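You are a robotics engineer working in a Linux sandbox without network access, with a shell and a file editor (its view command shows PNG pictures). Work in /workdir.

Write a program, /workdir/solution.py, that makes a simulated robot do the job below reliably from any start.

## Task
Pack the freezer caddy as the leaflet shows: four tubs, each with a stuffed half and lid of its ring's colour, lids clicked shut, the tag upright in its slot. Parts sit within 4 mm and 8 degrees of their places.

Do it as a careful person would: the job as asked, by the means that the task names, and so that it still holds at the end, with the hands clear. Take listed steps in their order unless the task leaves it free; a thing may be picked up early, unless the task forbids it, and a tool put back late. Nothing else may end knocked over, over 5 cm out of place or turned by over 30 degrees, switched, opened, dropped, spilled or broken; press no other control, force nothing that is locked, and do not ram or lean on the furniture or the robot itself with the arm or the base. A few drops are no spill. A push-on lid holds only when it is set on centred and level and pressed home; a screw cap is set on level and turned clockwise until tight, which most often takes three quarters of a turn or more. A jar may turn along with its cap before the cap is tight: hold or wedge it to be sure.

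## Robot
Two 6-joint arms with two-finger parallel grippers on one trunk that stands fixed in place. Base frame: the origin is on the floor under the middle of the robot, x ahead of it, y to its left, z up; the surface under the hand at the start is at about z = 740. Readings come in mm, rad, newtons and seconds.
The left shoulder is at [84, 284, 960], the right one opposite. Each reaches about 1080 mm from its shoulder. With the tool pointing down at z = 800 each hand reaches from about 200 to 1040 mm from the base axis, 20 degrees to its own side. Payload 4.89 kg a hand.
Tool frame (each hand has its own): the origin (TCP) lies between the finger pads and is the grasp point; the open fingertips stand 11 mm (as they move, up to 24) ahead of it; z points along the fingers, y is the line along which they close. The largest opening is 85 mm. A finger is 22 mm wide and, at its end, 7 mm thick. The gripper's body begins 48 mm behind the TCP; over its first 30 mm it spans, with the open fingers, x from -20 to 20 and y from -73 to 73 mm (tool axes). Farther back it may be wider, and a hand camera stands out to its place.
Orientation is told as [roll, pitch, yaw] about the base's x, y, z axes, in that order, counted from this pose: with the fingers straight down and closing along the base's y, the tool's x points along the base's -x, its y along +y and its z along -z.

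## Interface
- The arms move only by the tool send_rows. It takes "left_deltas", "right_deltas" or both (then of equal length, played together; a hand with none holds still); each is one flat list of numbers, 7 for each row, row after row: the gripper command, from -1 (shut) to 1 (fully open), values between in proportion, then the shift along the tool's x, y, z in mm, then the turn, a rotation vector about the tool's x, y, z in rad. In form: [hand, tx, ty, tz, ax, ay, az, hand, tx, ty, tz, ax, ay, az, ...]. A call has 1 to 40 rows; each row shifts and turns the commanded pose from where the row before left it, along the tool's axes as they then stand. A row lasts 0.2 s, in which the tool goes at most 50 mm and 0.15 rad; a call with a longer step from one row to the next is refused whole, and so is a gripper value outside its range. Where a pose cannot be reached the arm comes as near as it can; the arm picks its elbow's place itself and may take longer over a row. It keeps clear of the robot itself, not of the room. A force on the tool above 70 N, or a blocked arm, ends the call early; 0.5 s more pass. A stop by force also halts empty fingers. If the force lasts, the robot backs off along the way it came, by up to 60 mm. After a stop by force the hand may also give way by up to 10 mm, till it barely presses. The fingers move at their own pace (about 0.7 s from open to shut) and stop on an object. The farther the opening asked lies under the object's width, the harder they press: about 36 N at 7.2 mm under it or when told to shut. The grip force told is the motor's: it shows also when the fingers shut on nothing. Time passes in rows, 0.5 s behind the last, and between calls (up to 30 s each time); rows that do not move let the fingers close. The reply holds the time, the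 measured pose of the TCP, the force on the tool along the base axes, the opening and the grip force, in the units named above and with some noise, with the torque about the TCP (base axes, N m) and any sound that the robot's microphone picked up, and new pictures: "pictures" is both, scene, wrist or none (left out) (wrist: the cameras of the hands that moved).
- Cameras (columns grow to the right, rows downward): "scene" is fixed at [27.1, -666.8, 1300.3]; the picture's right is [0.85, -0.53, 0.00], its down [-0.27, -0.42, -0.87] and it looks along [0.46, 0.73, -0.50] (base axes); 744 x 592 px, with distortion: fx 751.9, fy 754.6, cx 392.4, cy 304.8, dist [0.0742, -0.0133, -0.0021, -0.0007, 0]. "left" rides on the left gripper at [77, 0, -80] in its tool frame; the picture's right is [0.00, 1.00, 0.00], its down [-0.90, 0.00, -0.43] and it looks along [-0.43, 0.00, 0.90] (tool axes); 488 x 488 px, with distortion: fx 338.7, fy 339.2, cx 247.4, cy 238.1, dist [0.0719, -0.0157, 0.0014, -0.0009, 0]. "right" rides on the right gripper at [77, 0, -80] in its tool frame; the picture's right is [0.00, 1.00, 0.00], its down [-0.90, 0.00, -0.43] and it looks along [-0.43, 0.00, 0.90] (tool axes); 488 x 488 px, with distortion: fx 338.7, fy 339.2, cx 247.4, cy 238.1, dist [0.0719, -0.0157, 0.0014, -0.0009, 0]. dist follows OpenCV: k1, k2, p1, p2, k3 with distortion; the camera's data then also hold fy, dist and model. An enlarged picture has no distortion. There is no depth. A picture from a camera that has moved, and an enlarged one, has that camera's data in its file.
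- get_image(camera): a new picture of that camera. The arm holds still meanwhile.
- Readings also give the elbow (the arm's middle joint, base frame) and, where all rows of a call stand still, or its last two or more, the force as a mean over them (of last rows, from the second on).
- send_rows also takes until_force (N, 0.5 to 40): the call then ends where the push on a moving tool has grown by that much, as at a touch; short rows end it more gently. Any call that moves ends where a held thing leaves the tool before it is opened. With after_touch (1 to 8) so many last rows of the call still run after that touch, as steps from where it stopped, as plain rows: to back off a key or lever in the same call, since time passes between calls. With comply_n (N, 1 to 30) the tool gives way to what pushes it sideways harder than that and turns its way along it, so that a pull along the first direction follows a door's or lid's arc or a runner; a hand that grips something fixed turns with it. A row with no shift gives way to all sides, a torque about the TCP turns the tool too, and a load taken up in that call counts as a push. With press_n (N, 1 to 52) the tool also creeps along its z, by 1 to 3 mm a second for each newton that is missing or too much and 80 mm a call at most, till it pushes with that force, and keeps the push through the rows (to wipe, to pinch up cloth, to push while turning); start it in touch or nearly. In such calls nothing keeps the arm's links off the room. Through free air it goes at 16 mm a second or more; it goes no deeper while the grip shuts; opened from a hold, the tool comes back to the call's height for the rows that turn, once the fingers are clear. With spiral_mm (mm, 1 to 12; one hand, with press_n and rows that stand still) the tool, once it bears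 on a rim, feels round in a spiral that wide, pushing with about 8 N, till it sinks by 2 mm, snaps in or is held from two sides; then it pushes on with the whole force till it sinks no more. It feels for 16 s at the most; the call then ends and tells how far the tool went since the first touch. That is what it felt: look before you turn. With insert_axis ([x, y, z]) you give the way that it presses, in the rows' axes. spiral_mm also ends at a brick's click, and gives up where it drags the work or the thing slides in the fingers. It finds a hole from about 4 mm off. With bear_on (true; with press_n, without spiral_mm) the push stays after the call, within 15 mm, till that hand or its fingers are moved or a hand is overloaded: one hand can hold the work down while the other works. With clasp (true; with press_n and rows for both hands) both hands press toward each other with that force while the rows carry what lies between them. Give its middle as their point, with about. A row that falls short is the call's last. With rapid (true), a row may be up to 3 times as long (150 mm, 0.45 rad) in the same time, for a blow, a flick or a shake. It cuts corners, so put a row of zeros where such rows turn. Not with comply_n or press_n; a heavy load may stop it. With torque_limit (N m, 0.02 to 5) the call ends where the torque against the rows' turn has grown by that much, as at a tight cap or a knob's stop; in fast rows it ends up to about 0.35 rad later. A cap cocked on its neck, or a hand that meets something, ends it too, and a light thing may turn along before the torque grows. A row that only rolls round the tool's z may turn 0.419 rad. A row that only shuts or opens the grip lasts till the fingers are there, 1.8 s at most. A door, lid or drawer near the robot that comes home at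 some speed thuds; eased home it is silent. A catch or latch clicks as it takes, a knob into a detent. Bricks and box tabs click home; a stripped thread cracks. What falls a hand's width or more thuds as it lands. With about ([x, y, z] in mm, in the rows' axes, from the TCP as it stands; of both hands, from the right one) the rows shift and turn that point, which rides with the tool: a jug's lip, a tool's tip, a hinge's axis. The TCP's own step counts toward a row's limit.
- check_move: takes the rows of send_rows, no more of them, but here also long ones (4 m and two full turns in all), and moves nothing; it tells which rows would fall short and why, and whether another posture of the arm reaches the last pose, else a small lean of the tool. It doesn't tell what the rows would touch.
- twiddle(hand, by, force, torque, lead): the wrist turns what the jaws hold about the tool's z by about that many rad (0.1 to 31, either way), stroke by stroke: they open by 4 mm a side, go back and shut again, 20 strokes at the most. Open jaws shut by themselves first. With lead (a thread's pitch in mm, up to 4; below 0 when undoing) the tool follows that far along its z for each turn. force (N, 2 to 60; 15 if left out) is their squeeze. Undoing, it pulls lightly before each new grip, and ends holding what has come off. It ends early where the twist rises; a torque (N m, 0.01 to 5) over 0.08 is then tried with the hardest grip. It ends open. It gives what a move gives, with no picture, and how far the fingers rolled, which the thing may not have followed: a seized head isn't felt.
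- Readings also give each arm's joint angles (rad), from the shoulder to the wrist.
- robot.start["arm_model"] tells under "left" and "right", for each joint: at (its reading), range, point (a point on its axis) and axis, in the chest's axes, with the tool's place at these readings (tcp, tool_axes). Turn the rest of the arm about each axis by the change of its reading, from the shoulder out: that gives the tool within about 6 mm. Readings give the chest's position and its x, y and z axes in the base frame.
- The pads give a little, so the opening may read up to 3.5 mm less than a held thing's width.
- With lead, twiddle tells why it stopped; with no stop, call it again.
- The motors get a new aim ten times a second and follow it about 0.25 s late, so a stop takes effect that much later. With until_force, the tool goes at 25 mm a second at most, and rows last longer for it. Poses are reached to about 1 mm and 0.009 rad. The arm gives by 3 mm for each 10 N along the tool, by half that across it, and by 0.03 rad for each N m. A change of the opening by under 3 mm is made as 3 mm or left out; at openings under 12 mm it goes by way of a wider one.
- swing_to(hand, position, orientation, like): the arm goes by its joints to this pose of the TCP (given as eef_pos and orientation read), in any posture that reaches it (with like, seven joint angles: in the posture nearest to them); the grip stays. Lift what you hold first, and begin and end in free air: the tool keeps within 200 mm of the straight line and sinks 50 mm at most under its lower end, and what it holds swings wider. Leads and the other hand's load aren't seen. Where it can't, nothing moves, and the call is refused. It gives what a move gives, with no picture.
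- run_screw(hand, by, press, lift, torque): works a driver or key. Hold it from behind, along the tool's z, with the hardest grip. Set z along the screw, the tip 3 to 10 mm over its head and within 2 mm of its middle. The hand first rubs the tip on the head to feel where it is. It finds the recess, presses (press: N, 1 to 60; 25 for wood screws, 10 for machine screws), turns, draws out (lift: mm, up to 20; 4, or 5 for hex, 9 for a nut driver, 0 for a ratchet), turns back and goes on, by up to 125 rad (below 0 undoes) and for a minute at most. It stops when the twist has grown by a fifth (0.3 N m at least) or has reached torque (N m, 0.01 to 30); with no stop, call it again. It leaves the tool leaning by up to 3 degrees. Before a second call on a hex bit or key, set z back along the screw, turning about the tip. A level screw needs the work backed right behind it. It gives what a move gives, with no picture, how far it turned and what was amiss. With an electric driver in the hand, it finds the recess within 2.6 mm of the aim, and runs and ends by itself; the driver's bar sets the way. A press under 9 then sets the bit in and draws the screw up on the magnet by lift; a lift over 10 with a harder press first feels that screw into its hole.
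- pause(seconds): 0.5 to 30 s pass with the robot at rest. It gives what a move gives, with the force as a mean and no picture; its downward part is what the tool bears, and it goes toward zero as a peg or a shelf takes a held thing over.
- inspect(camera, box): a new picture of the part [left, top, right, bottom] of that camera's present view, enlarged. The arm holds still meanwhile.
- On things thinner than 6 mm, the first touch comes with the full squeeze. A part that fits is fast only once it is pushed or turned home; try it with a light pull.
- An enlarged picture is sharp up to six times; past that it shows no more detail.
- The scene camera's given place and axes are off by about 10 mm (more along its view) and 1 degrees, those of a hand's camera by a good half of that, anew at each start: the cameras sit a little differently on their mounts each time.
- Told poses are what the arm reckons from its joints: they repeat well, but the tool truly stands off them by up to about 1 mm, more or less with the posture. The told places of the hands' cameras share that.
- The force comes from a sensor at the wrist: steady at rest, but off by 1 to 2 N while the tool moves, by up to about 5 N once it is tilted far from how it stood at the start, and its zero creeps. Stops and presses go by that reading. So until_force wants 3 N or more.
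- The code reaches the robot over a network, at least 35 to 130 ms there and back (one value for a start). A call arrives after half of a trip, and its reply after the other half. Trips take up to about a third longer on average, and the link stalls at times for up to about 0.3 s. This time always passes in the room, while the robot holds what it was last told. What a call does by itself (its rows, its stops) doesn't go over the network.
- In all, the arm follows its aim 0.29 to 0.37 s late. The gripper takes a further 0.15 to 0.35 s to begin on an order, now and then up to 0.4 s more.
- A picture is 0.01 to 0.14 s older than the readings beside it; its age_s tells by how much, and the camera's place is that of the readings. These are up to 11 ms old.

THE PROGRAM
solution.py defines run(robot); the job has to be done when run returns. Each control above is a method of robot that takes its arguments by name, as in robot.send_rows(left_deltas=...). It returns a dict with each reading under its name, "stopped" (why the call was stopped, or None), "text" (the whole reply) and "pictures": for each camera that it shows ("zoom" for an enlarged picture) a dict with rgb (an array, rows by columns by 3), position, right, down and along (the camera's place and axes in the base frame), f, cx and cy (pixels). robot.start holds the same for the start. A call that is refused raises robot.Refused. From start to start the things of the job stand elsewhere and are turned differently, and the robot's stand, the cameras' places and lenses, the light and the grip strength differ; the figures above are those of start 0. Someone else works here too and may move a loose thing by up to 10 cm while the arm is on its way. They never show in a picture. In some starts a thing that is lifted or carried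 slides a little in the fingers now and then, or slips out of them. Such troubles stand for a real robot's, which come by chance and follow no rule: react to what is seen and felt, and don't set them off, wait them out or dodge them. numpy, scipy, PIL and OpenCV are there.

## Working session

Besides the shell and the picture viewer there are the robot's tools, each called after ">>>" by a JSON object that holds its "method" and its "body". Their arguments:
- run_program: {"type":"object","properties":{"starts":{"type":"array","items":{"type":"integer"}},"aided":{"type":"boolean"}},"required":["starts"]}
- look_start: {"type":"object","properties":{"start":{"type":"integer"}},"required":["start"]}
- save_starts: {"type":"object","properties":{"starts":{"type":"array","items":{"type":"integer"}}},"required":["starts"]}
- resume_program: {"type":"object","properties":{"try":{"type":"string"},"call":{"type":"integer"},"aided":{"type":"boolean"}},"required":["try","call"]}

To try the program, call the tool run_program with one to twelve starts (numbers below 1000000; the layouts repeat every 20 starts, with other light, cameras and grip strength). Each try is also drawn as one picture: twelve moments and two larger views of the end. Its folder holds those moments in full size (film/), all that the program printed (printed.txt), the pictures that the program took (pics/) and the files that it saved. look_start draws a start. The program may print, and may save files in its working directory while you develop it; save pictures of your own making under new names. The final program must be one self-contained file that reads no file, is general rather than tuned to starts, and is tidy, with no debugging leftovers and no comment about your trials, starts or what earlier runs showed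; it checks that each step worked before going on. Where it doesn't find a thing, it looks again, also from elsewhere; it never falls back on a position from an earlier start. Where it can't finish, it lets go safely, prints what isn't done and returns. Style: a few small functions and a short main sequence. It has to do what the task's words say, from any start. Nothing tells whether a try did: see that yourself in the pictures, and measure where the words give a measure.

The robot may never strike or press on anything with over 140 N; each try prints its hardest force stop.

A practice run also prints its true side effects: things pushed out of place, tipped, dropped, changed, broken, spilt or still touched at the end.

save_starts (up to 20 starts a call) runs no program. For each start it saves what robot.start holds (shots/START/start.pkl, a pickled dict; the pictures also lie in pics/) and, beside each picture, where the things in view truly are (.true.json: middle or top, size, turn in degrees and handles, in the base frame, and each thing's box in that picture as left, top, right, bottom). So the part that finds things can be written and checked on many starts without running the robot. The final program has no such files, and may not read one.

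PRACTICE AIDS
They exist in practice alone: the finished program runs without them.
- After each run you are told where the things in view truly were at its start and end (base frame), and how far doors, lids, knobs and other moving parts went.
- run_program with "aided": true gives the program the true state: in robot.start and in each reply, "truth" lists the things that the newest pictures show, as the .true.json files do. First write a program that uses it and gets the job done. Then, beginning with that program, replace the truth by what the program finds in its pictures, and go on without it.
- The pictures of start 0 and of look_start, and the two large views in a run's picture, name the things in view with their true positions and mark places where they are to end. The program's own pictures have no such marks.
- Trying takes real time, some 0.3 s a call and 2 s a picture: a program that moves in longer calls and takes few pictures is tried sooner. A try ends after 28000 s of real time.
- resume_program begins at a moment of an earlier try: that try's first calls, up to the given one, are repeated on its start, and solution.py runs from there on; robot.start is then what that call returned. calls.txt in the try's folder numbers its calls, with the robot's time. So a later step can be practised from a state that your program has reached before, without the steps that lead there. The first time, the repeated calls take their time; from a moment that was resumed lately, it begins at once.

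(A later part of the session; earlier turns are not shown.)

```bash
cd /workdir && sed -n 380,800p main.py; cat dbg.py; cat inject.py
```

```text
        return self.play(self.position + height * UP, self.read('orientation'), step, **options)

    def rise(self, z=CARRY_Z):
        for _ in range(2):
            if self.position[2] < z - 5:
                self.shift(z - self.position[2], 25)

    def lower(self, z, force):
        """Go down gently to z or to a touch; tell whether it touched."""
        drop = z - self.position[2]
        return self.shift(drop, max(5, -drop / 38), until_force=force)

    def grip(self, width):
        self.width = width
        self.shift(0)
        if self.reply['stopped']:
            self.shift(0)

    def holds(self, part):
        """Whether the fingers are on the part; a doubtful reading is taken again."""
        for _ in range(2):
            if part.held[0] < self.read('opening') < part.held[1] and self.read('grip_force') > 1:
                return True
            self.reply = self.robot.pause(seconds=0.6)
        return False

    def let_go(self, width):
        self.grip(width)
        self.shift(25, 8)
        self.rise(self.position[2] + 40)

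    def reaches(self, position, angles):
        return 'fall short' not in self.robot.check_move(**self.rows(position, angles, 200))['text']

    def look(self):
        return View(self.robot.get_image(camera=self.name)['pictures'][self.name], self.mount)


# --------------------------------------------------------------------------------------- packing

class Packer:
    """Works with one arm at a time while the other waits high over its own side."""

    def __init__(self, robot):
        self.arm, self.idle = Arm(robot, 'right', -1), Arm(robot, 'left', 1)
        self.colours = {}
        self.undone = [(TAG, 'slot')] + [(part, well) for part in (TUB, HALF, LID) for well in WELLS]

    def park(self, arm):
        x, y = (430, 50) if arm.caddy is None else arm.caddy[:2]
        arm.rise()
        arm.go((x + 20, y + 400 * arm.side, LOOKOUT_Z + 60))

    def change_arms(self):
        self.park(self.arm)
        self.arm, self.idle = self.idle, self.arm

    def find_caddy(self):
        """Search for the rings, then confirm them from straight above."""
        arm = self.arm
        arm.rise()
        known = [] if arm.caddy is None else [arm.caddy[:2] - (40, 0)]
        for stand in known + CADDY_LOOKOUTS:
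            for _ in range(3):
                arm.go((*stand, LOOKOUT_Z - 50))
                view = arm.look()
                pose = spot_caddy(view)
                if pose is None:
                    break
                if apart(pose, np.add(stand, (40, 0))) < 30:
                    pose[3] = (nearest_turn(pose[3], arm.caddy[3], np.pi / 2) if known
                               else slot_turn(view, pose))
                    arm.caddy = self.idle.caddy = np.r_[pose[:2], PLATE_Z, pose[3]]
                    return view, pose
                stand = pose[:2] - (40, 0)
        raise Trouble('the caddy is not to be seen')

    def calibrate(self):
        """Learn how the working arm's camera sits, from views of the caddy's rings."""
        arm = self.arm
        for _ in range(3):
            views = []
            for x, y, z, yaw in CALIBRATION_VIEWS:
                arm.go((arm.caddy[0] + x, arm.caddy[1] + y, z), (0, 0, yaw))
                views.append(arm.look())
            mount, caddy, misfit = fit_mount(views, arm.caddy)
            if misfit < 0.6:
                arm.mount, arm.caddy = mount, caddy
                return
            print('The views of the caddy disagree; looking again.')
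            self.find_caddy()
        raise Trouble(f'the {arm.name} camera could not be calibrated')

    def survey(self):
        """Find the caddy, read its rings' colours and calibrate both cameras."""
        for arm in (self.arm, self.idle):
            arm.rise(LOOKOUT_Z)
        self.park(self.idle)
        view, caddy = self.find_caddy()
        self.colours = {well: colour_of(view, RING, caddy + turned((*xy, 0, 0), caddy[3]))
                        for well, xy in WELLS.items()}
        self.change_arms()
        self.calibrate()
        self.change_arms()
        self.calibrate()

    def seat(self, part, place):
        """The pose that a part is to have at a place on the caddy."""
        caddy = self.arm.caddy
        return np.r_[caddy[:2] + turned(PLACES[place], caddy[3]), part.seat_z, caddy[3]]

    def hand_side(self, place):
        """A tub is held by the side that faces away from its neighbour."""
        return np.sign(turned(PLACES[place], self.arm.caddy[3])[1])

    def hand_yaw(self, part, goal):
        """The working hand's yaw at the caddy: along a long part, else straight ahead."""
        return nearest_turn(goal[3], -self.arm.side * np.pi / 2) if part in (TAG, HALF) else 0

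    def by_leaflet(self, pose):
        """Whether a pose lies behind the caddy, where the leaflet's print may look like parts."""
        x, y = pose[:2] - self.arm.caddy[:2]
        return x > 185 and abs(y) < 230

    def find(self, part, colour, avoid):
        """A loose part's pose and the picture that shows it, searching both sides of the caddy."""
        for x, y in TRAY_LOOKOUTS:
            for turn in range(2):
                if turn:
                    self.change_arms()
                arm = self.arm
                arm.rise()
                arm.go((arm.caddy[0] + x, arm.caddy[1] + y * arm.side, LOOKOUT_Z))
                view = arm.look()
                poses = [pose for pose in spot_parts(view, part, colour)
                         if apart(pose, arm.caddy) > 135 and not self.by_leaflet(pose)]
                if poses:
                    return min(poses, key=lambda pose: sum(apart(pose, p) < 8 for p in avoid)), view
        raise Trouble(f'no loose {part.name} is to be seen')

    def pick(self, part, pose, yaw, side, width):
        """Take the part near pose; give the hand's pose at the grip, or None."""
        if not self.arm.reaches(*part.hand(pose, yaw, side)):
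            self.change_arms()
        arm = self.arm
        arm.width = width
        position, angles = part.hand(pose, yaw, side)
        arm.go(position + 65 * UP, angles)
        pose, score = part.shape.fit(arm.look(), pose)
        if score < 0.45:
            return None
        if part in (TAG, HALF):
            yaw = nearest_turn(pose[3], yaw)
        position, angles = part.hand(pose, yaw, side)
        if not arm.go(position + 35 * UP, angles, 0.6) or arm.lower(position[2], part.touch + 1):
            return None
        seen, score = part.shape.fit(arm.look(), pose)
        if score < 0.2 or apart(seen, pose) > part.slack or arm.position[2] > position[2] + 4:
            return None
        arm.grip(part.shut)
        if not arm.holds(part):
            arm.let_go(width)
            return None
        arm.shift(65, 12)
        return (position, angles) if arm.holds(part) else None

    def look_over(self, part, place, forward):
        """A picture from above a place, with the hand turned as it holds the part there."""
        arm, goal = self.arm, self.seat(part, place)
        position, angles = part.hand(goal, self.hand_yaw(part, goal), self.hand_side(place))
        arm.rise()
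        arm.go((*position[:2] + turned((forward, 0), angles[2]), CARRY_Z), angles)
        return arm.look()

    def aim(self, part, place):
        """Look past the held part at its place; give the pose to set it at."""
        arm = self.arm
        for _ in range(3):
            view = self.look_over(part, place, 55)
            if part in (TAG, TUB):
                caddy, score = RINGS.fit(view, arm.caddy)
                if score > 0.3:
                    arm.caddy = caddy
                    return self.seat(part, place)
            else:
                tub, score = TUB.shape.fit(view, self.seat(TUB, place))
                if score > 0.38:
                    return np.r_[tub[:2], part.seat_z, arm.caddy[3]]
            print(f'The place for the {part.name} is not where it was; looking again.')
            self.find_caddy()
        raise Trouble('its place is not to be seen')

    def line_up(self, part, goal, side):
        """Hold the part just over goal, allowing for how it sits in the fingers."""
        arm = self.arm
        over = goal + (0, 0, part.clear, 0)
        position, angles = part.hand(over, self.hand_yaw(part, goal), side)
        arm.go((*position[:2], CARRY_Z - 25), angles)
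        for _ in range(4):
            if not arm.go(position, angles, 0.6) or not arm.holds(part):
                return False
            if part in (TAG, TUB):
                return True
            seen, score = part.shape.fit(arm.look(), over, 8, depth=2)
            error = over - seen
            if score < 0.3 or apart(seen, arm.position) > 8:
                return False
            if part is LID:
                error[3] = 0
            if np.hypot(*error[:2]) < 0.8 and abs(error[2]) < 2 and abs(error[3]) < 0.03:
                break
            position, angles = arm.position + error[:3], angles + error[3] * UP
        return True

    def set_in(self, part):
        """Lower the lined-up part; tell whether it went home."""
        arm = self.arm
        home = arm.position[2] - part.clear
        for margin in (4, part.sag):
            if not arm.lower(home - 8, part.touch):
                return False
            if arm.position[2] < home + margin:
                return self.press(part)
        return False

    def press(self, part):
        """Push the tag flat on the slot's floor, or a lid until it clicks."""
        pushed, clicked = 0, False
        while pushed < {TAG: 6, LID: 20}.get(part, 0) and not clicked:
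            self.arm.shift(-3.5)
            pushed += 3.5
            clicked = any(sound in self.arm.reply['text'] for sound in ('snap', 'click'))
        if pushed:
            self.arm.shift(pushed - 1.5)
        return clicked or part is not LID

    def deliver(self, part, place):
        """Bring the held part home and let go of it; tell whether that worked."""
        for along in (0, -2.5, 2.5, -5, 5, -8, 8) if part is TAG else (0, 0, 0):
            goal = self.aim(part, place)
            goal[:2] += turned((along, 0), goal[3])
            if not self.line_up(part, goal, self.hand_side(place)):
                return False
            if self.set_in(part):
                self.arm.let_go(part.narrow)
                return True
            print(f'The {part.name} did not go home; trying again.')
        return False

    def put_back(self, part, position, angles):
        """Set a held part down where it was taken."""
        arm = self.arm
        arm.rise()
        arm.go((*position[:2], CARRY_Z), angles)
        arm.go(position + 45 * UP, angles, 0.6)
        arm.lower(position[2] - 10, part.touch)
        arm.let_go(part.narrow)

    def examine(self, part, place):
        """The pose of the part that lies at a place, or None, and whether it sits as it should."""
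        goal = self.seat(part, place)
        for forward in (10, 50):
            view = self.look_over(part, place, forward)
            pose, score = part.shape.fit(view, goal, 9)
            if score > part.sure and part is HALF:
                tub = TUB.shape.fit(view, self.seat(TUB, place), 3)[0]
                return pose, apart(pose, tub) < 2.5 and abs(pose[3] - goal[3]) < 0.09
            if score > part.sure:
                return pose, apart(pose, goal) < 4.5
        return None, False

    def take(self, part, place, tried):
        """Find a loose part for a place and pick it up; give the hand's pose at the grip, or None."""
        pose, view = self.find(part, self.colours[place] if part in (HALF, LID) else None, tried)
        tried.append(pose)
        side = self.hand_side(place)
        yaw = nearest_turn(pose[3], 0) if part in (TAG, HALF) else 0
        if part is TUB:
            yaw = roomy_turn(pose, side, spot_parts(view, TUB) + spot_parts(view, HALF))
        return self.pick(part, pose, yaw, side, part.wide)

    def fill(self, part, place):
        """Get one part to its place, mending what goes wrong on the way."""
        there, tried = None, []
        for _ in range(6):
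            if there is None:
                grip = self.take(part, place, tried)
                if grip is None:
                    print(f'Missed the {part.name}; looking again.')
                    continue
            else:
                yaw = self.hand_yaw(part, there)
                grip = self.pick(part, there, yaw, self.hand_side(place), part.narrow)
            try:
                home = grip is not None and self.deliver(part, place)
            finally:
                if grip is not None and self.arm.width == part.shut and self.arm.holds(part):
                    self.put_back(part, *grip)
            there, sits = self.examine(part, place)
            if sits and (home or part in (TUB, HALF)):
                return
            print(f'The {part.name} is not in its place yet; trying again.')
        raise Trouble('it would not go in')

    def pack(self, part, places):
        """Fill places with one kind of part, coming back once to any that fail; give those done."""
        for place in places * 2:
            if (part, place) in self.undone:
                try:
                    self.fill(part, place)
                    self.undone.remove((part, place))
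                except Trouble as why:
                    print(f'Leaving the {part.name} ({place}): {why}.')
        return [place for place in places if (part, place) not in self.undone]

    def review(self):
        """Look once more at the tag and the lids."""
        for part, place in [(TAG, 'slot')] + [(LID, well) for well in WELLS]:
            if (part, place) not in self.undone and not self.examine(part, place)[1]:
                self.undone.append((part, place))
                self.pack(part, [place])

    def withdraw(self):
        try:
            self.park(self.arm)
        except (Trouble, self.arm.robot.Refused) as why:
            print(f'The hand could not be withdrawn: {why}.')


def run(robot):
    packer, wells = Packer(robot), list(WELLS)
    try:
        packer.survey()
        packer.pack(TAG, ['slot'])
        for part in (TUB, HALF, LID):
            wells = packer.pack(part, wells)
        packer.review()
    except (Trouble, robot.Refused) as why:
        print(f'Stopping: {why}.')
    packer.withdraw()
    for part, place in packer.undone:
        print(f'Not done: the {part.name} ({place}).')
    if not packer.undone:
        print('The caddy is packed.')


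# ---- development logging
import sys as _sys, pickle as _pickle
_LOG = open('log.txt', 'w'); _DATA = []; _N = [0]
def _l(*a): print(*a, file=_LOG, flush=True)
def _r(x, n=1): return np.round(np.array(x, float), n).tolist()
def _who():
    f = _sys._getframe(2); names = []
    while f and f.f_code.co_name not in ('run', '_run'):
        if f.f_code.co_name in Packer.__dict__ or f.f_code.co_name in ('grip', 'lower', 'let_go', 'rise'): names.append(f.f_code.co_name)
        f = f.f_back
    return '<'.join(names[:2])
_play = Arm.play
def _p(self, position, angles, step=45, **o):
    try: return _play(self, position, angles, step, **o)
    finally:
        r = self.reply
        extra = [l[:70] for l in r['text'].split('\n') if l.startswith(('stopped', 'heard')) or 'short' in l]
        _l(self.name[0], r['time_s'], _who(), _r(self.position), _r(self.read('orientation'), 3), 'e', _r(self.position - position), 'F', r[self.name + '_ft_force'], 'op', r[self.name + '_opening'], r[self.name + '_grip_force'], extra or '')
Arm.play = _p
_look = Arm.look
def _k(self):
    v = _look(self); _DATA.append(dict(tag=_who(), hand=self.name, pic=v.picture, mount=self.mount, pos=self.position, rpy=self.read('orientation'), caddy=self.caddy, fits=[])); return v
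Arm.look = _k
_fit = Shape.fit
def _f(self, view, pose, reach=6, depth=0):
    p, s = _fit(self, view, pose, reach, depth)
    if _sys._getframe(1).f_code.co_name != 'fit_mount':
        n = next((q.name for q in (TAG, TUB, HALF, LID) if q.shape is self), 'caddy')
        _l('    FIT', len(_DATA) - 1, _who(), n, _r(p[:3]), round(np.degrees(p[3]), 1), 'd', _r((p - pose)[:3]), round(np.degrees(p[3] - pose[3]), 1), 'q', round(float(s), 2))
        _DATA[-1]['fits'].append((n, p, s))
    return p, s
Shape.fit = _f
_fm = fit_mount
def fit_mount(views, caddy):
    m, c, e = _fm(views, caddy); _l('    MOUNT', _r(m[:3]), _r(np.degrees(m[3:]), 2), _r(c[:2]), round(np.degrees(c[3]), 2), round(e, 2)); return m, c, e
_print = print
def print(*a, **k):
    _print(*a, **k)
    if 'file' not in k: _print('>>>', *a, file=_LOG, flush=True)
_run = run
def run(robot):
    try: _run(robot)
    finally: _pickle.dump(_DATA, open('data.pkl', 'wb'))

# ---- development only: provoke the recovery paths
import random as _random, os as _os
_rng = _random.Random(_os.urandom(8))
_plan = {('unsit', TAG): _rng.choice([0, 9]), ('unsit', TUB): _rng.randrange(4), ('unsit', HALF): _rng.randrange(4), ('nopress', LID): _rng.randrange(4),
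         ('drop', TUB): _rng.randrange(5), ('drop', LID): _rng.randrange(5)}
def _due(kind, part):
    k = (kind, part)
    if k not in _plan: return False
    _plan[k] -= 1
    if _plan[k] == -1: _l('>>> INJECT', kind, part.name); return True
    return False
_ex = Packer.examine
def examine(self, part, place):
    pose, sits = _ex(self, part, place)
    return (pose, False) if sits and _due('unsit', part) else (pose, sits)
Packer.examine = examine
_pr = Packer.press
_skipped = [False]
def press(self, part):
    _skipped[0] = _due('nopress', part)
    return True if _skipped[0] else _pr(self, part)
Packer.press = press
_de = Packer.deliver
def deliver(self, part, place):
    ok = _de(self, part, place)
    return ok and not _skipped[0]
Packer.deliver = deliver
_pk = Packer.pick
def pick(self, part, pose, yaw, side, width):
    g = _pk(self, part, pose, yaw, side, width)
    if g is not None and width == part.wide and _due('drop', part):
        self.arm.shift(-20); self.arm.grip(part.wide); self.arm.grip(part.shut) if False else None
        return None
    return g
Packer.pick = pick
```

```bash
cd /workdir && ls runs | tail -12; grep -n -B12 -A40 "INJECT nopress" runs/014_start54/log.txt | cut -c1-220
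```

```text
013_start30
013_start31
013_start32
013_start35
013_start36
013_start37
014_start39
014_start40
014_start43
014_start44
014_start54
014_start58
375-r 464.5 rise<look_over [707.9, -292.5, 906.2] [-0.004, 0.0, -0.001] e [0.4, -0.2, 1.2] F [0.9, 0.1, -0.3] op 24.2 36.8 
376-r 467.0 look_over<aim [536.5, 19.2, 904.2] [-0.001, 0.0, -0.001] e [-0.3, 0.0, -0.8] F [0.7, -0.2, -0.3] op 24.2 37.0 
377-    FIT 84 aim<deliver tub [483.1, 17.5, 796.2] 79.7 d [1.3, -1.7, 0.0] 0.0 q 0.71
378-r 468.4 line_up<deliver [483.8, 17.4, 880.4] [-0.001, -0.002, -0.001] e [0.7, -0.1, 0.4] F [1.0, 0.4, -0.7] op 24.2 37.0 
379-r 469.6 line_up<deliver [482.6, 17.9, 847.6] [-0.001, 0.0, -0.001] e [-0.5, 0.4, -0.4] F [0.6, 0.6, 0.3] op 24.2 36.7 
380-r 470.7 line_up<deliver [482.8, 17.8, 848.1] [-0.001, 0.0, -0.001] e [-0.3, 0.3, 0.1] F [0.6, 0.2, 0.0] op 24.2 36.3 
381-    FIT 85 line_up<deliver lid [482.0, 17.6, 821.4] 79.7 d [-1.1, 0.1, 0.6] -0.0 q 0.72
382-r 471.9 line_up<deliver [484.6, 17.4, 847.2] [0.0, 0.0, 0.007] e [0.7, -0.3, -0.3] F [0.6, 0.5, 0.2] op 24.2 36.9 
383-r 473.1 line_up<deliver [483.3, 17.1, 848.2] [0.009, 0.0, -0.002] e [-0.6, -0.6, 0.7] F [0.7, 0.7, 0.0] op 24.2 36.9 
384-r 474.2 line_up<deliver [484.2, 18.1, 847.1] [-0.005, -0.002, -0.002] e [0.3, 0.4, -0.4] F [0.8, 0.4, -0.4] op 24.2 36.6 
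385-    FIT 86 line_up<deliver lid [483.7, 17.5, 820.3] 79.7 d [0.6, 0.0, -0.5] 0.0 q 0.73
386-r 476.2 lower<set_in [484.1, 18.2, 827.3] [-0.004, -0.002, -0.002] e [-0.1, 0.1, 10.2] F [0.7, 0.6, 1.9] op 24.2 36.5 ['stopped in row 7 (right hand): the force on the tool changed by as muc']
387:>>> INJECT nopress lid
388-r 477.8 grip<let_go [484.1, 18.1, 827.3] [-0.004, -0.002, -0.002] e [0.0, -0.1, 0.0] F [0.7, -0.2, 0.2] op 45.6 0.0 ['heard: snap']
389-r 479.5 let_go<deliver [484.0, 18.3, 851.8] [-0.004, -0.002, -0.002] e [-0.1, 0.2, -0.5] F [0.4, 0.6, -0.2] op 45.6 0.1 
390-r 480.8 rise<let_go [484.0, 18.3, 891.8] [-0.004, -0.002, -0.002] e [0.0, 0.0, 0.0] F [0.6, 0.8, 0.0] op 45.6 0.1 
391-r 482.0 rise<look_over [483.9, 18.3, 905.2] [-0.004, -0.002, -0.002] e [-0.1, 0.0, 0.2] F [0.7, 0.6, 0.3] op 45.6 0.1 
392-r 483.1 look_over<examine [492.0, 19.5, 905.0] [-0.004, -0.002, -0.002] e [0.2, 0.3, 0.0] F [0.5, 0.0, 0.2] op 45.6 0.0 
393-    FIT 87 examine<examine lid [484.3, 17.8, 798.8] 79.7 d [2.5, -1.4, 0.0] 0.0 q 0.73
394->>> The lid is not in its place yet; trying again.
395-r 484.4 pick<pick [484.0, 17.6, 891.0] [0.004, 0.009, 0.007] e [-0.3, -0.2, 0.0] F [0.4, 0.3, 0.4] op 45.6 0.0 
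396-    FIT 88 pick<pick lid [484.1, 18.0, 798.8] 79.7 d [-0.2, 0.2, 0.0] 0.0 q 0.82
397-r 485.6 pick<pick [484.0, 17.5, 861.0] [-0.003, -0.003, -0.004] e [-0.1, -0.5, 0.0] F [0.7, 0.1, 0.6] op 45.6 0.1 
398-r 488.1 lower<pick [484.7, 17.7, 826.0] [-0.003, -0.003, -0.004] e [0.7, 0.2, 0.0] F [0.4, 0.7, 0.4] op 45.6 0.0 
399-    FIT 89 pick<pick lid [484.6, 17.3, 798.8] 79.7 d [0.5, -0.8, 0.0] 0.0 q 0.69
400-r 489.9 grip<pick [484.8, 17.7, 826.3] [-0.003, -0.003, -0.004] e [0.1, 0.0, 0.3] F [0.7, 1.0, 0.9] op 24.2 36.9 
401-r 492.1 pick<pick [484.3, 17.5, 890.8] [-0.003, -0.003, -0.004] e [-0.5, -0.2, -0.5] F [0.5, 0.1, -1.0] op 24.2 36.7 
402-r 493.2 rise<look_over [484.7, 17.6, 904.7] [-0.003, -0.003, -0.004] e [0.4, 0.1, -0.3] F [0.3, 0.1, -1.5] op 24.2 36.5 
403-r 494.5 look_over<aim [536.7, 19.2, 905.2] [0.005, -0.002, -0.004] e [-0.1, 0.0, 0.2] F [0.2, 0.4, -1.0] op 24.2 37.1 
404-    FIT 90 aim<deliver tub [485.8, 20.3, 796.2] 79.7 d [4.0, 1.1, 0.0] 0.0 q 0.29
405->>> The place for the lid is not where it was; looking again.
406-r 496.3 find_caddy<aim [504.3, 63.8, 1069.5] [-0.003, 0.002, 0.005] e [-0.4, 0.2, -0.5] F [1.0, 0.3, -1.2] op 24.2 37.4 
407-    FIT 91 find_caddy<aim caddy [439.0, 82.5, 766.2] 79.8 d [1.3, 0.9, 0.2] -0.2 q 0.41
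408-    FIT 91 find_caddy<aim caddy [545.5, 63.4, 765.4] 79.8 d [-0.3, 1.7, 10.4] -0.2 q 0.31
409-    FIT 91 find_caddy<aim caddy [545.3, 63.3, 766.3] 79.8 d [-0.4, -0.3, -10.7] -0.2 q 0.31
410-r 500.1 find_caddy<aim [399.1, 82.2, 1069.9] [0.005, -0.002, -0.003] e [0.1, -0.3, -0.1] F [1.0, 0.2, -0.8] op 24.2 37.3 
411-r 504.0 find_caddy<aim [449.9, 0.3, 1070.8] [-0.002, -0.004, -0.003] e [-0.1, 0.3, 0.8] F [0.6, 0.8, -1.0] op 24.2 36.5 
412-r 508.2 find_caddy<aim [448.5, 199.8, 1069.0] [-0.004, 0.005, 0.005] e [-1.5, -0.2, -1.0] F [0.1, 0.1, -1.2] op 24.2 36.8 
413-    FIT 94 find_caddy<aim caddy [545.8, 61.7, 764.5] 79.7 d [1.5, -1.6, -1.5] -0.3 q 0.41
414-    FIT 94 find_caddy<aim caddy [545.9, 61.6, 763.9] 79.8 d [-2.4, 4.4, 8.9] -0.2 q 0.41
415-    FIT 94 find_caddy<aim caddy [545.8, 61.8, 764.8] 79.6 d [3.4, -5.5, -12.2] -0.4 q 0.41
416-r 512.4 find_caddy<aim [506.4, 61.6, 1070.7] [0.002, -0.002, -0.002] e [0.6, -0.2, 0.7] F [0.4, 1.0, -0.9] op 24.2 36.7 
417-    FIT 95 find_caddy<aim caddy [544.8, 63.0, 765.0] 79.7 d [-0.5, -0.5, -1.0] -0.3 q 0.33
418-    FIT 95 find_caddy<aim caddy [544.8, 62.9, 765.1] 79.7 d [-0.4, 1.4, 10.1] -0.3 q 0.33
419-    FIT 95 find_caddy<aim caddy [544.7, 63.0, 765.8] 79.8 d [1.5, -0.6, -11.2] -0.2 q 0.33
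420-r 516.6 look_over<aim [536.5, 18.9, 904.4] [0.002, 0.004, 0.006] e [-0.3, 0.4, -0.6] F [0.0, 0.4, -0.7] op 24.2 36.9 
421-    FIT 96 aim<deliver tub [482.3, 12.0, 796.2] 79.7 d [0.5, -6.5, 0.0] 0.0 q 0.31
422->>> The place for the lid is not where it was; looking again.
423-r 518.4 find_caddy<aim [504.5, 63.6, 1070.1] [0.002, 0.003, -0.004] e [-0.3, 0.6, 0.1] F [0.5, 0.1, -1.3] op 24.2 36.7 
424-    FIT 97 find_caddy<aim caddy [545.1, 62.8, 766.0] 79.7 d [1.2, -0.3, -0.0] -0.3 q 0.31
425-    FIT 97 find_caddy<aim caddy [545.1, 62.7, 765.6] 79.7 d [-0.8, 1.6, 10.6] -0.3 q 0.31
426-    FIT 97 find_caddy<aim caddy [545.1, 62.7, 767.2] 79.7 d [-0.8, -0.3, -9.8] -0.3 q 0.31
427-r 522.5 look_over<aim [537.4, 17.6, 905.2] [-0.003, -0.004, -0.004] e [0.3, -0.7, 0.2] F [0.3, 0.1, -1.0] op 24.2 37.0 
```

```bash
cd /workdir && for d in runs/014_*; do echo $d; grep -n -B3 -A4 "INJECT nopress" $d/log.txt | cut -c1-200; done
```

```text
runs/014_start39
484-r 583.2 line_up<deliver [483.9, -17.9, 848.4] [0.002, 0.005, -0.002] e [0.5, -0.1, 0.4] F [0.6, 0.8, -0.9] op 24.0 37.8 
485-    FIT 107 line_up<deliver lid [483.2, -17.8, 820.9] 269.6 d [-0.2, 0.0, 0.1] 0.0 q 0.58
486-r 585.4 lower<set_in [484.3, -17.8, 827.7] [0.002, 0.004, -0.002] e [0.4, 0.1, 9.3] F [-0.1, 1.2, 0.4] op 24.0 37.5 ['stopped in row 7 (right hand): the force on the tool changed by as muc']
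487:>>> INJECT nopress lid
488-r 586.9 grip<let_go [484.3, -17.8, 827.7] [0.002, 0.004, -0.002] e [0.0, 0.0, 0.0] F [0.3, 0.9, -0.5] op 45.6 0.1 
489-r 588.6 let_go<deliver [483.7, -18.4, 852.0] [0.002, 0.004, -0.002] e [-0.6, -0.6, -0.7] F [-0.1, 0.7, -1.4] op 45.6 0.1 
490-r 589.9 rise<let_go [483.4, -18.7, 892.5] [0.002, 0.004, -0.002] e [-0.3, -0.3, 0.5] F [0.1, 0.3, -1.8] op 45.6 0.1 
491-r 591.0 rise<look_over [483.5, -17.9, 904.4] [0.002, 0.004, -0.002] e [0.1, 0.8, -0.6] F [-0.5, 0.0, -2.0] op 45.6 0.0 
runs/014_start40
481-r 601.5 line_up<deliver [527.1, 182.7, 847.8] [0.002, -0.004, 0.0] e [-0.0, 0.2, -0.2] F [0.9, 0.1, -0.2] op 24.1 36.7 
482-    FIT 109 line_up<deliver lid [526.7, 183.0, 821.4] 92.5 d [-0.4, 0.5, 0.6] -0.0 q 0.66
483-r 603.7 lower<set_in [527.4, 182.9, 826.8] [0.002, -0.002, 0.0] e [0.3, 0.2, 9.0] F [0.8, 0.5, 0.9] op 24.1 37.3 ['stopped in row 7 (right hand): the force on the tool changed by as muc']
484:>>> INJECT nopress lid
485-r 605.2 grip<let_go [527.3, 182.9, 826.8] [0.002, -0.002, 0.0] e [-0.1, 0.0, 0.0] F [0.9, 0.5, 0.1] op 45.6 0.0 
486-r 606.9 let_go<deliver [527.3, 182.8, 850.7] [0.002, -0.004, 0.0] e [0.0, -0.1, -1.1] F [0.7, 0.6, -1.0] op 45.6 0.1 
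487-r 608.2 rise<let_go [527.4, 182.8, 891.1] [0.002, -0.004, 0.0] e [0.1, 0.0, 0.4] F [1.1, 0.4, -0.5] op 45.6 0.1 
488-r 609.4 rise<look_over [527.6, 182.9, 905.2] [0.002, -0.002, 0.0] e [0.2, 0.1, 0.2] F [0.6, 0.3, -0.5] op 45.6 0.0 
runs/014_start43
391-r 505.5 line_up<deliver [540.5, 63.8, 847.7] [-0.003, 0.004, -0.002] e [0.2, -0.0, 0.2] F [-0.3, -0.5, -0.3] op 24.1 29.1 
392-    FIT 91 line_up<deliver lid [540.0, 63.0, 820.7] 94.1 d [0.1, -0.0, -0.1] 0.0 q 0.78
393-r 507.7 lower<set_in [540.4, 64.0, 827.2] [-0.002, 0.004, -0.002] e [-0.1, 0.2, 9.5] F [-0.4, -0.5, 2.0] op 24.1 29.0 ['stopped in row 7 (right hand): the force on the tool changed by as muc']
394:>>> INJECT nopress lid
395-r 509.3 grip<let_go [540.4, 64.0, 827.2] [-0.003, 0.004, -0.002] e [0.0, 0.0, 0.0] F [-0.1, -0.6, 0.8] op 45.6 0.0 
396-r 511.1 let_go<deliver [540.3, 63.8, 851.6] [-0.002, 0.004, -0.002] e [-0.1, -0.2, -0.6] F [0.3, -0.1, -0.5] op 45.6 0.1 
397-r 512.5 rise<let_go [539.9, 63.9, 892.0] [-0.002, 0.0, -0.002] e [-0.4, 0.1, 0.4] F [0.1, -0.5, -0.6] op 45.6 0.0 
398-r 513.7 rise<look_over [539.8, 63.6, 904.4] [-0.002, 0.002, -0.002] e [-0.1, -0.3, -0.6] F [0.2, -0.3, -0.8] op 45.6 0.0 
runs/014_start44
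464-r 600.1 line_up<deliver [419.8, -34.6, 848.1] [0.0, 0.0, -0.002] e [0.5, 0.3, 0.1] F [-0.2, 0.1, -0.9] op 23.9 42.6 
465-    FIT 103 line_up<deliver lid [419.5, -34.1, 821.5] 274.3 d [0.2, 0.7, 0.7] -0.0 q 0.61
466-r 602.4 lower<set_in [419.4, -34.2, 827.2] [0.0, 0.0, -0.002] e [-0.4, 0.4, 9.1] F [-0.1, 0.1, 0.9] op 23.9 42.8 ['stopped in row 7 (right hand): the force on the tool changed by as muc']
467:>>> INJECT nopress lid
468-r 603.9 grip<let_go [419.4, -34.2, 827.2] [0.0, 0.0, -0.002] e [0.0, 0.0, 0.0] F [-0.2, 0.3, -0.4] op 45.2 0.0 ['heard: snap']
469-r 605.9 let_go<deliver [419.1, -34.4, 852.1] [0.0, 0.0, -0.002] e [-0.3, -0.2, -0.1] F [-0.2, 0.4, -0.9] op 45.2 0.1 
470-r 607.3 rise<let_go [419.1, -34.4, 891.9] [0.0, 0.0, -0.002] e [0.0, 0.0, -0.2] F [-0.4, 0.2, -0.6] op 45.2 0.2 
471-r 608.5 rise<look_over [419.2, -34.3, 905.1] [0.0, 0.0, -0.002] e [0.1, 0.1, 0.1] F [0.0, 0.3, -0.7] op 45.2 0.0 
runs/014_start54
384-r 474.2 line_up<deliver [484.2, 18.1, 847.1] [-0.005, -0.002, -0.002] e [0.3, 0.4, -0.4] F [0.8, 0.4, -0.4] op 24.2 36.6 
385-    FIT 86 line_up<deliver lid [483.7, 17.5, 820.3] 79.7 d [0.6, 0.0, -0.5] 0.0 q 0.73
386-r 476.2 lower<set_in [484.1, 18.2, 827.3] [-0.004, -0.002, -0.002] e [-0.1, 0.1, 10.2] F [0.7, 0.6, 1.9] op 24.2 36.5 ['stopped in row 7 (right hand): the force on the tool changed by as muc']
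387:>>> INJECT nopress lid
388-r 477.8 grip<let_go [484.1, 18.1, 827.3] [-0.004, -0.002, -0.002] e [0.0, -0.1, 0.0] F [0.7, -0.2, 0.2] op 45.6 0.0 ['heard: snap']
389-r 479.5 let_go<deliver [484.0, 18.3, 851.8] [-0.004, -0.002, -0.002] e [-0.1, 0.2, -0.5] F [0.4, 0.6, -0.2] op 45.6 0.1 
390-r 480.8 rise<let_go [484.0, 18.3, 891.8] [-0.004, -0.002, -0.002] e [0.0, 0.0, 0.0] F [0.6, 0.8, 0.0] op 45.6 0.1 
391-r 482.0 rise<look_over [483.9, 18.3, 905.2] [-0.004, -0.002, -0.002] e [-0.1, 0.0, 0.2] F [0.7, 0.6, 0.3] op 45.6 0.1 
runs/014_start58
466-r 543.9 line_up<deliver [381.2, 111.9, 848.2] [0.004, 0.0, 0.002] e [0.3, 0.1, 0.2] F [0.0, 0.3, 0.5] op 24.0 31.0 
467-    FIT 102 line_up<deliver lid [380.8, 111.8, 820.7] 268.3 d [-0.1, -0.0, -0.1] 0.0 q 0.6
468-r 546.0 lower<set_in [381.2, 111.9, 828.0] [0.002, 0.0, 0.002] e [0.0, 0.0, 9.8] F [0.3, 0.6, 1.6] op 24.0 30.7 ['stopped in row 7 (right hand): the force on the tool changed by as muc']
469:>>> INJECT nopress lid
470-r 547.6 grip<let_go [381.2, 111.9, 828.1] [0.002, 0.0, 0.002] e [0.0, 0.0, 0.1] F [0.3, 0.3, 0.5] op 45.4 0.0 
471-r 549.3 let_go<deliver [381.1, 112.0, 852.7] [0.002, 0.0, 0.002] e [-0.1, 0.1, -0.4] F [0.4, -0.1, 0.2] op 45.4 0.1 
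472-r 550.5 rise<let_go [381.1, 112.0, 892.6] [0.002, 0.0, 0.002] e [0.0, 0.0, -0.1] F [0.3, 0.1, 0.2] op 45.4 0.0 
473-r 551.6 rise<look_over [381.0, 112.0, 904.7] [0.002, 0.0, 0.002] e [-0.1, 0.0, -0.3] F [0.6, 0.2, 0.3] op 45.4 0.0 
```

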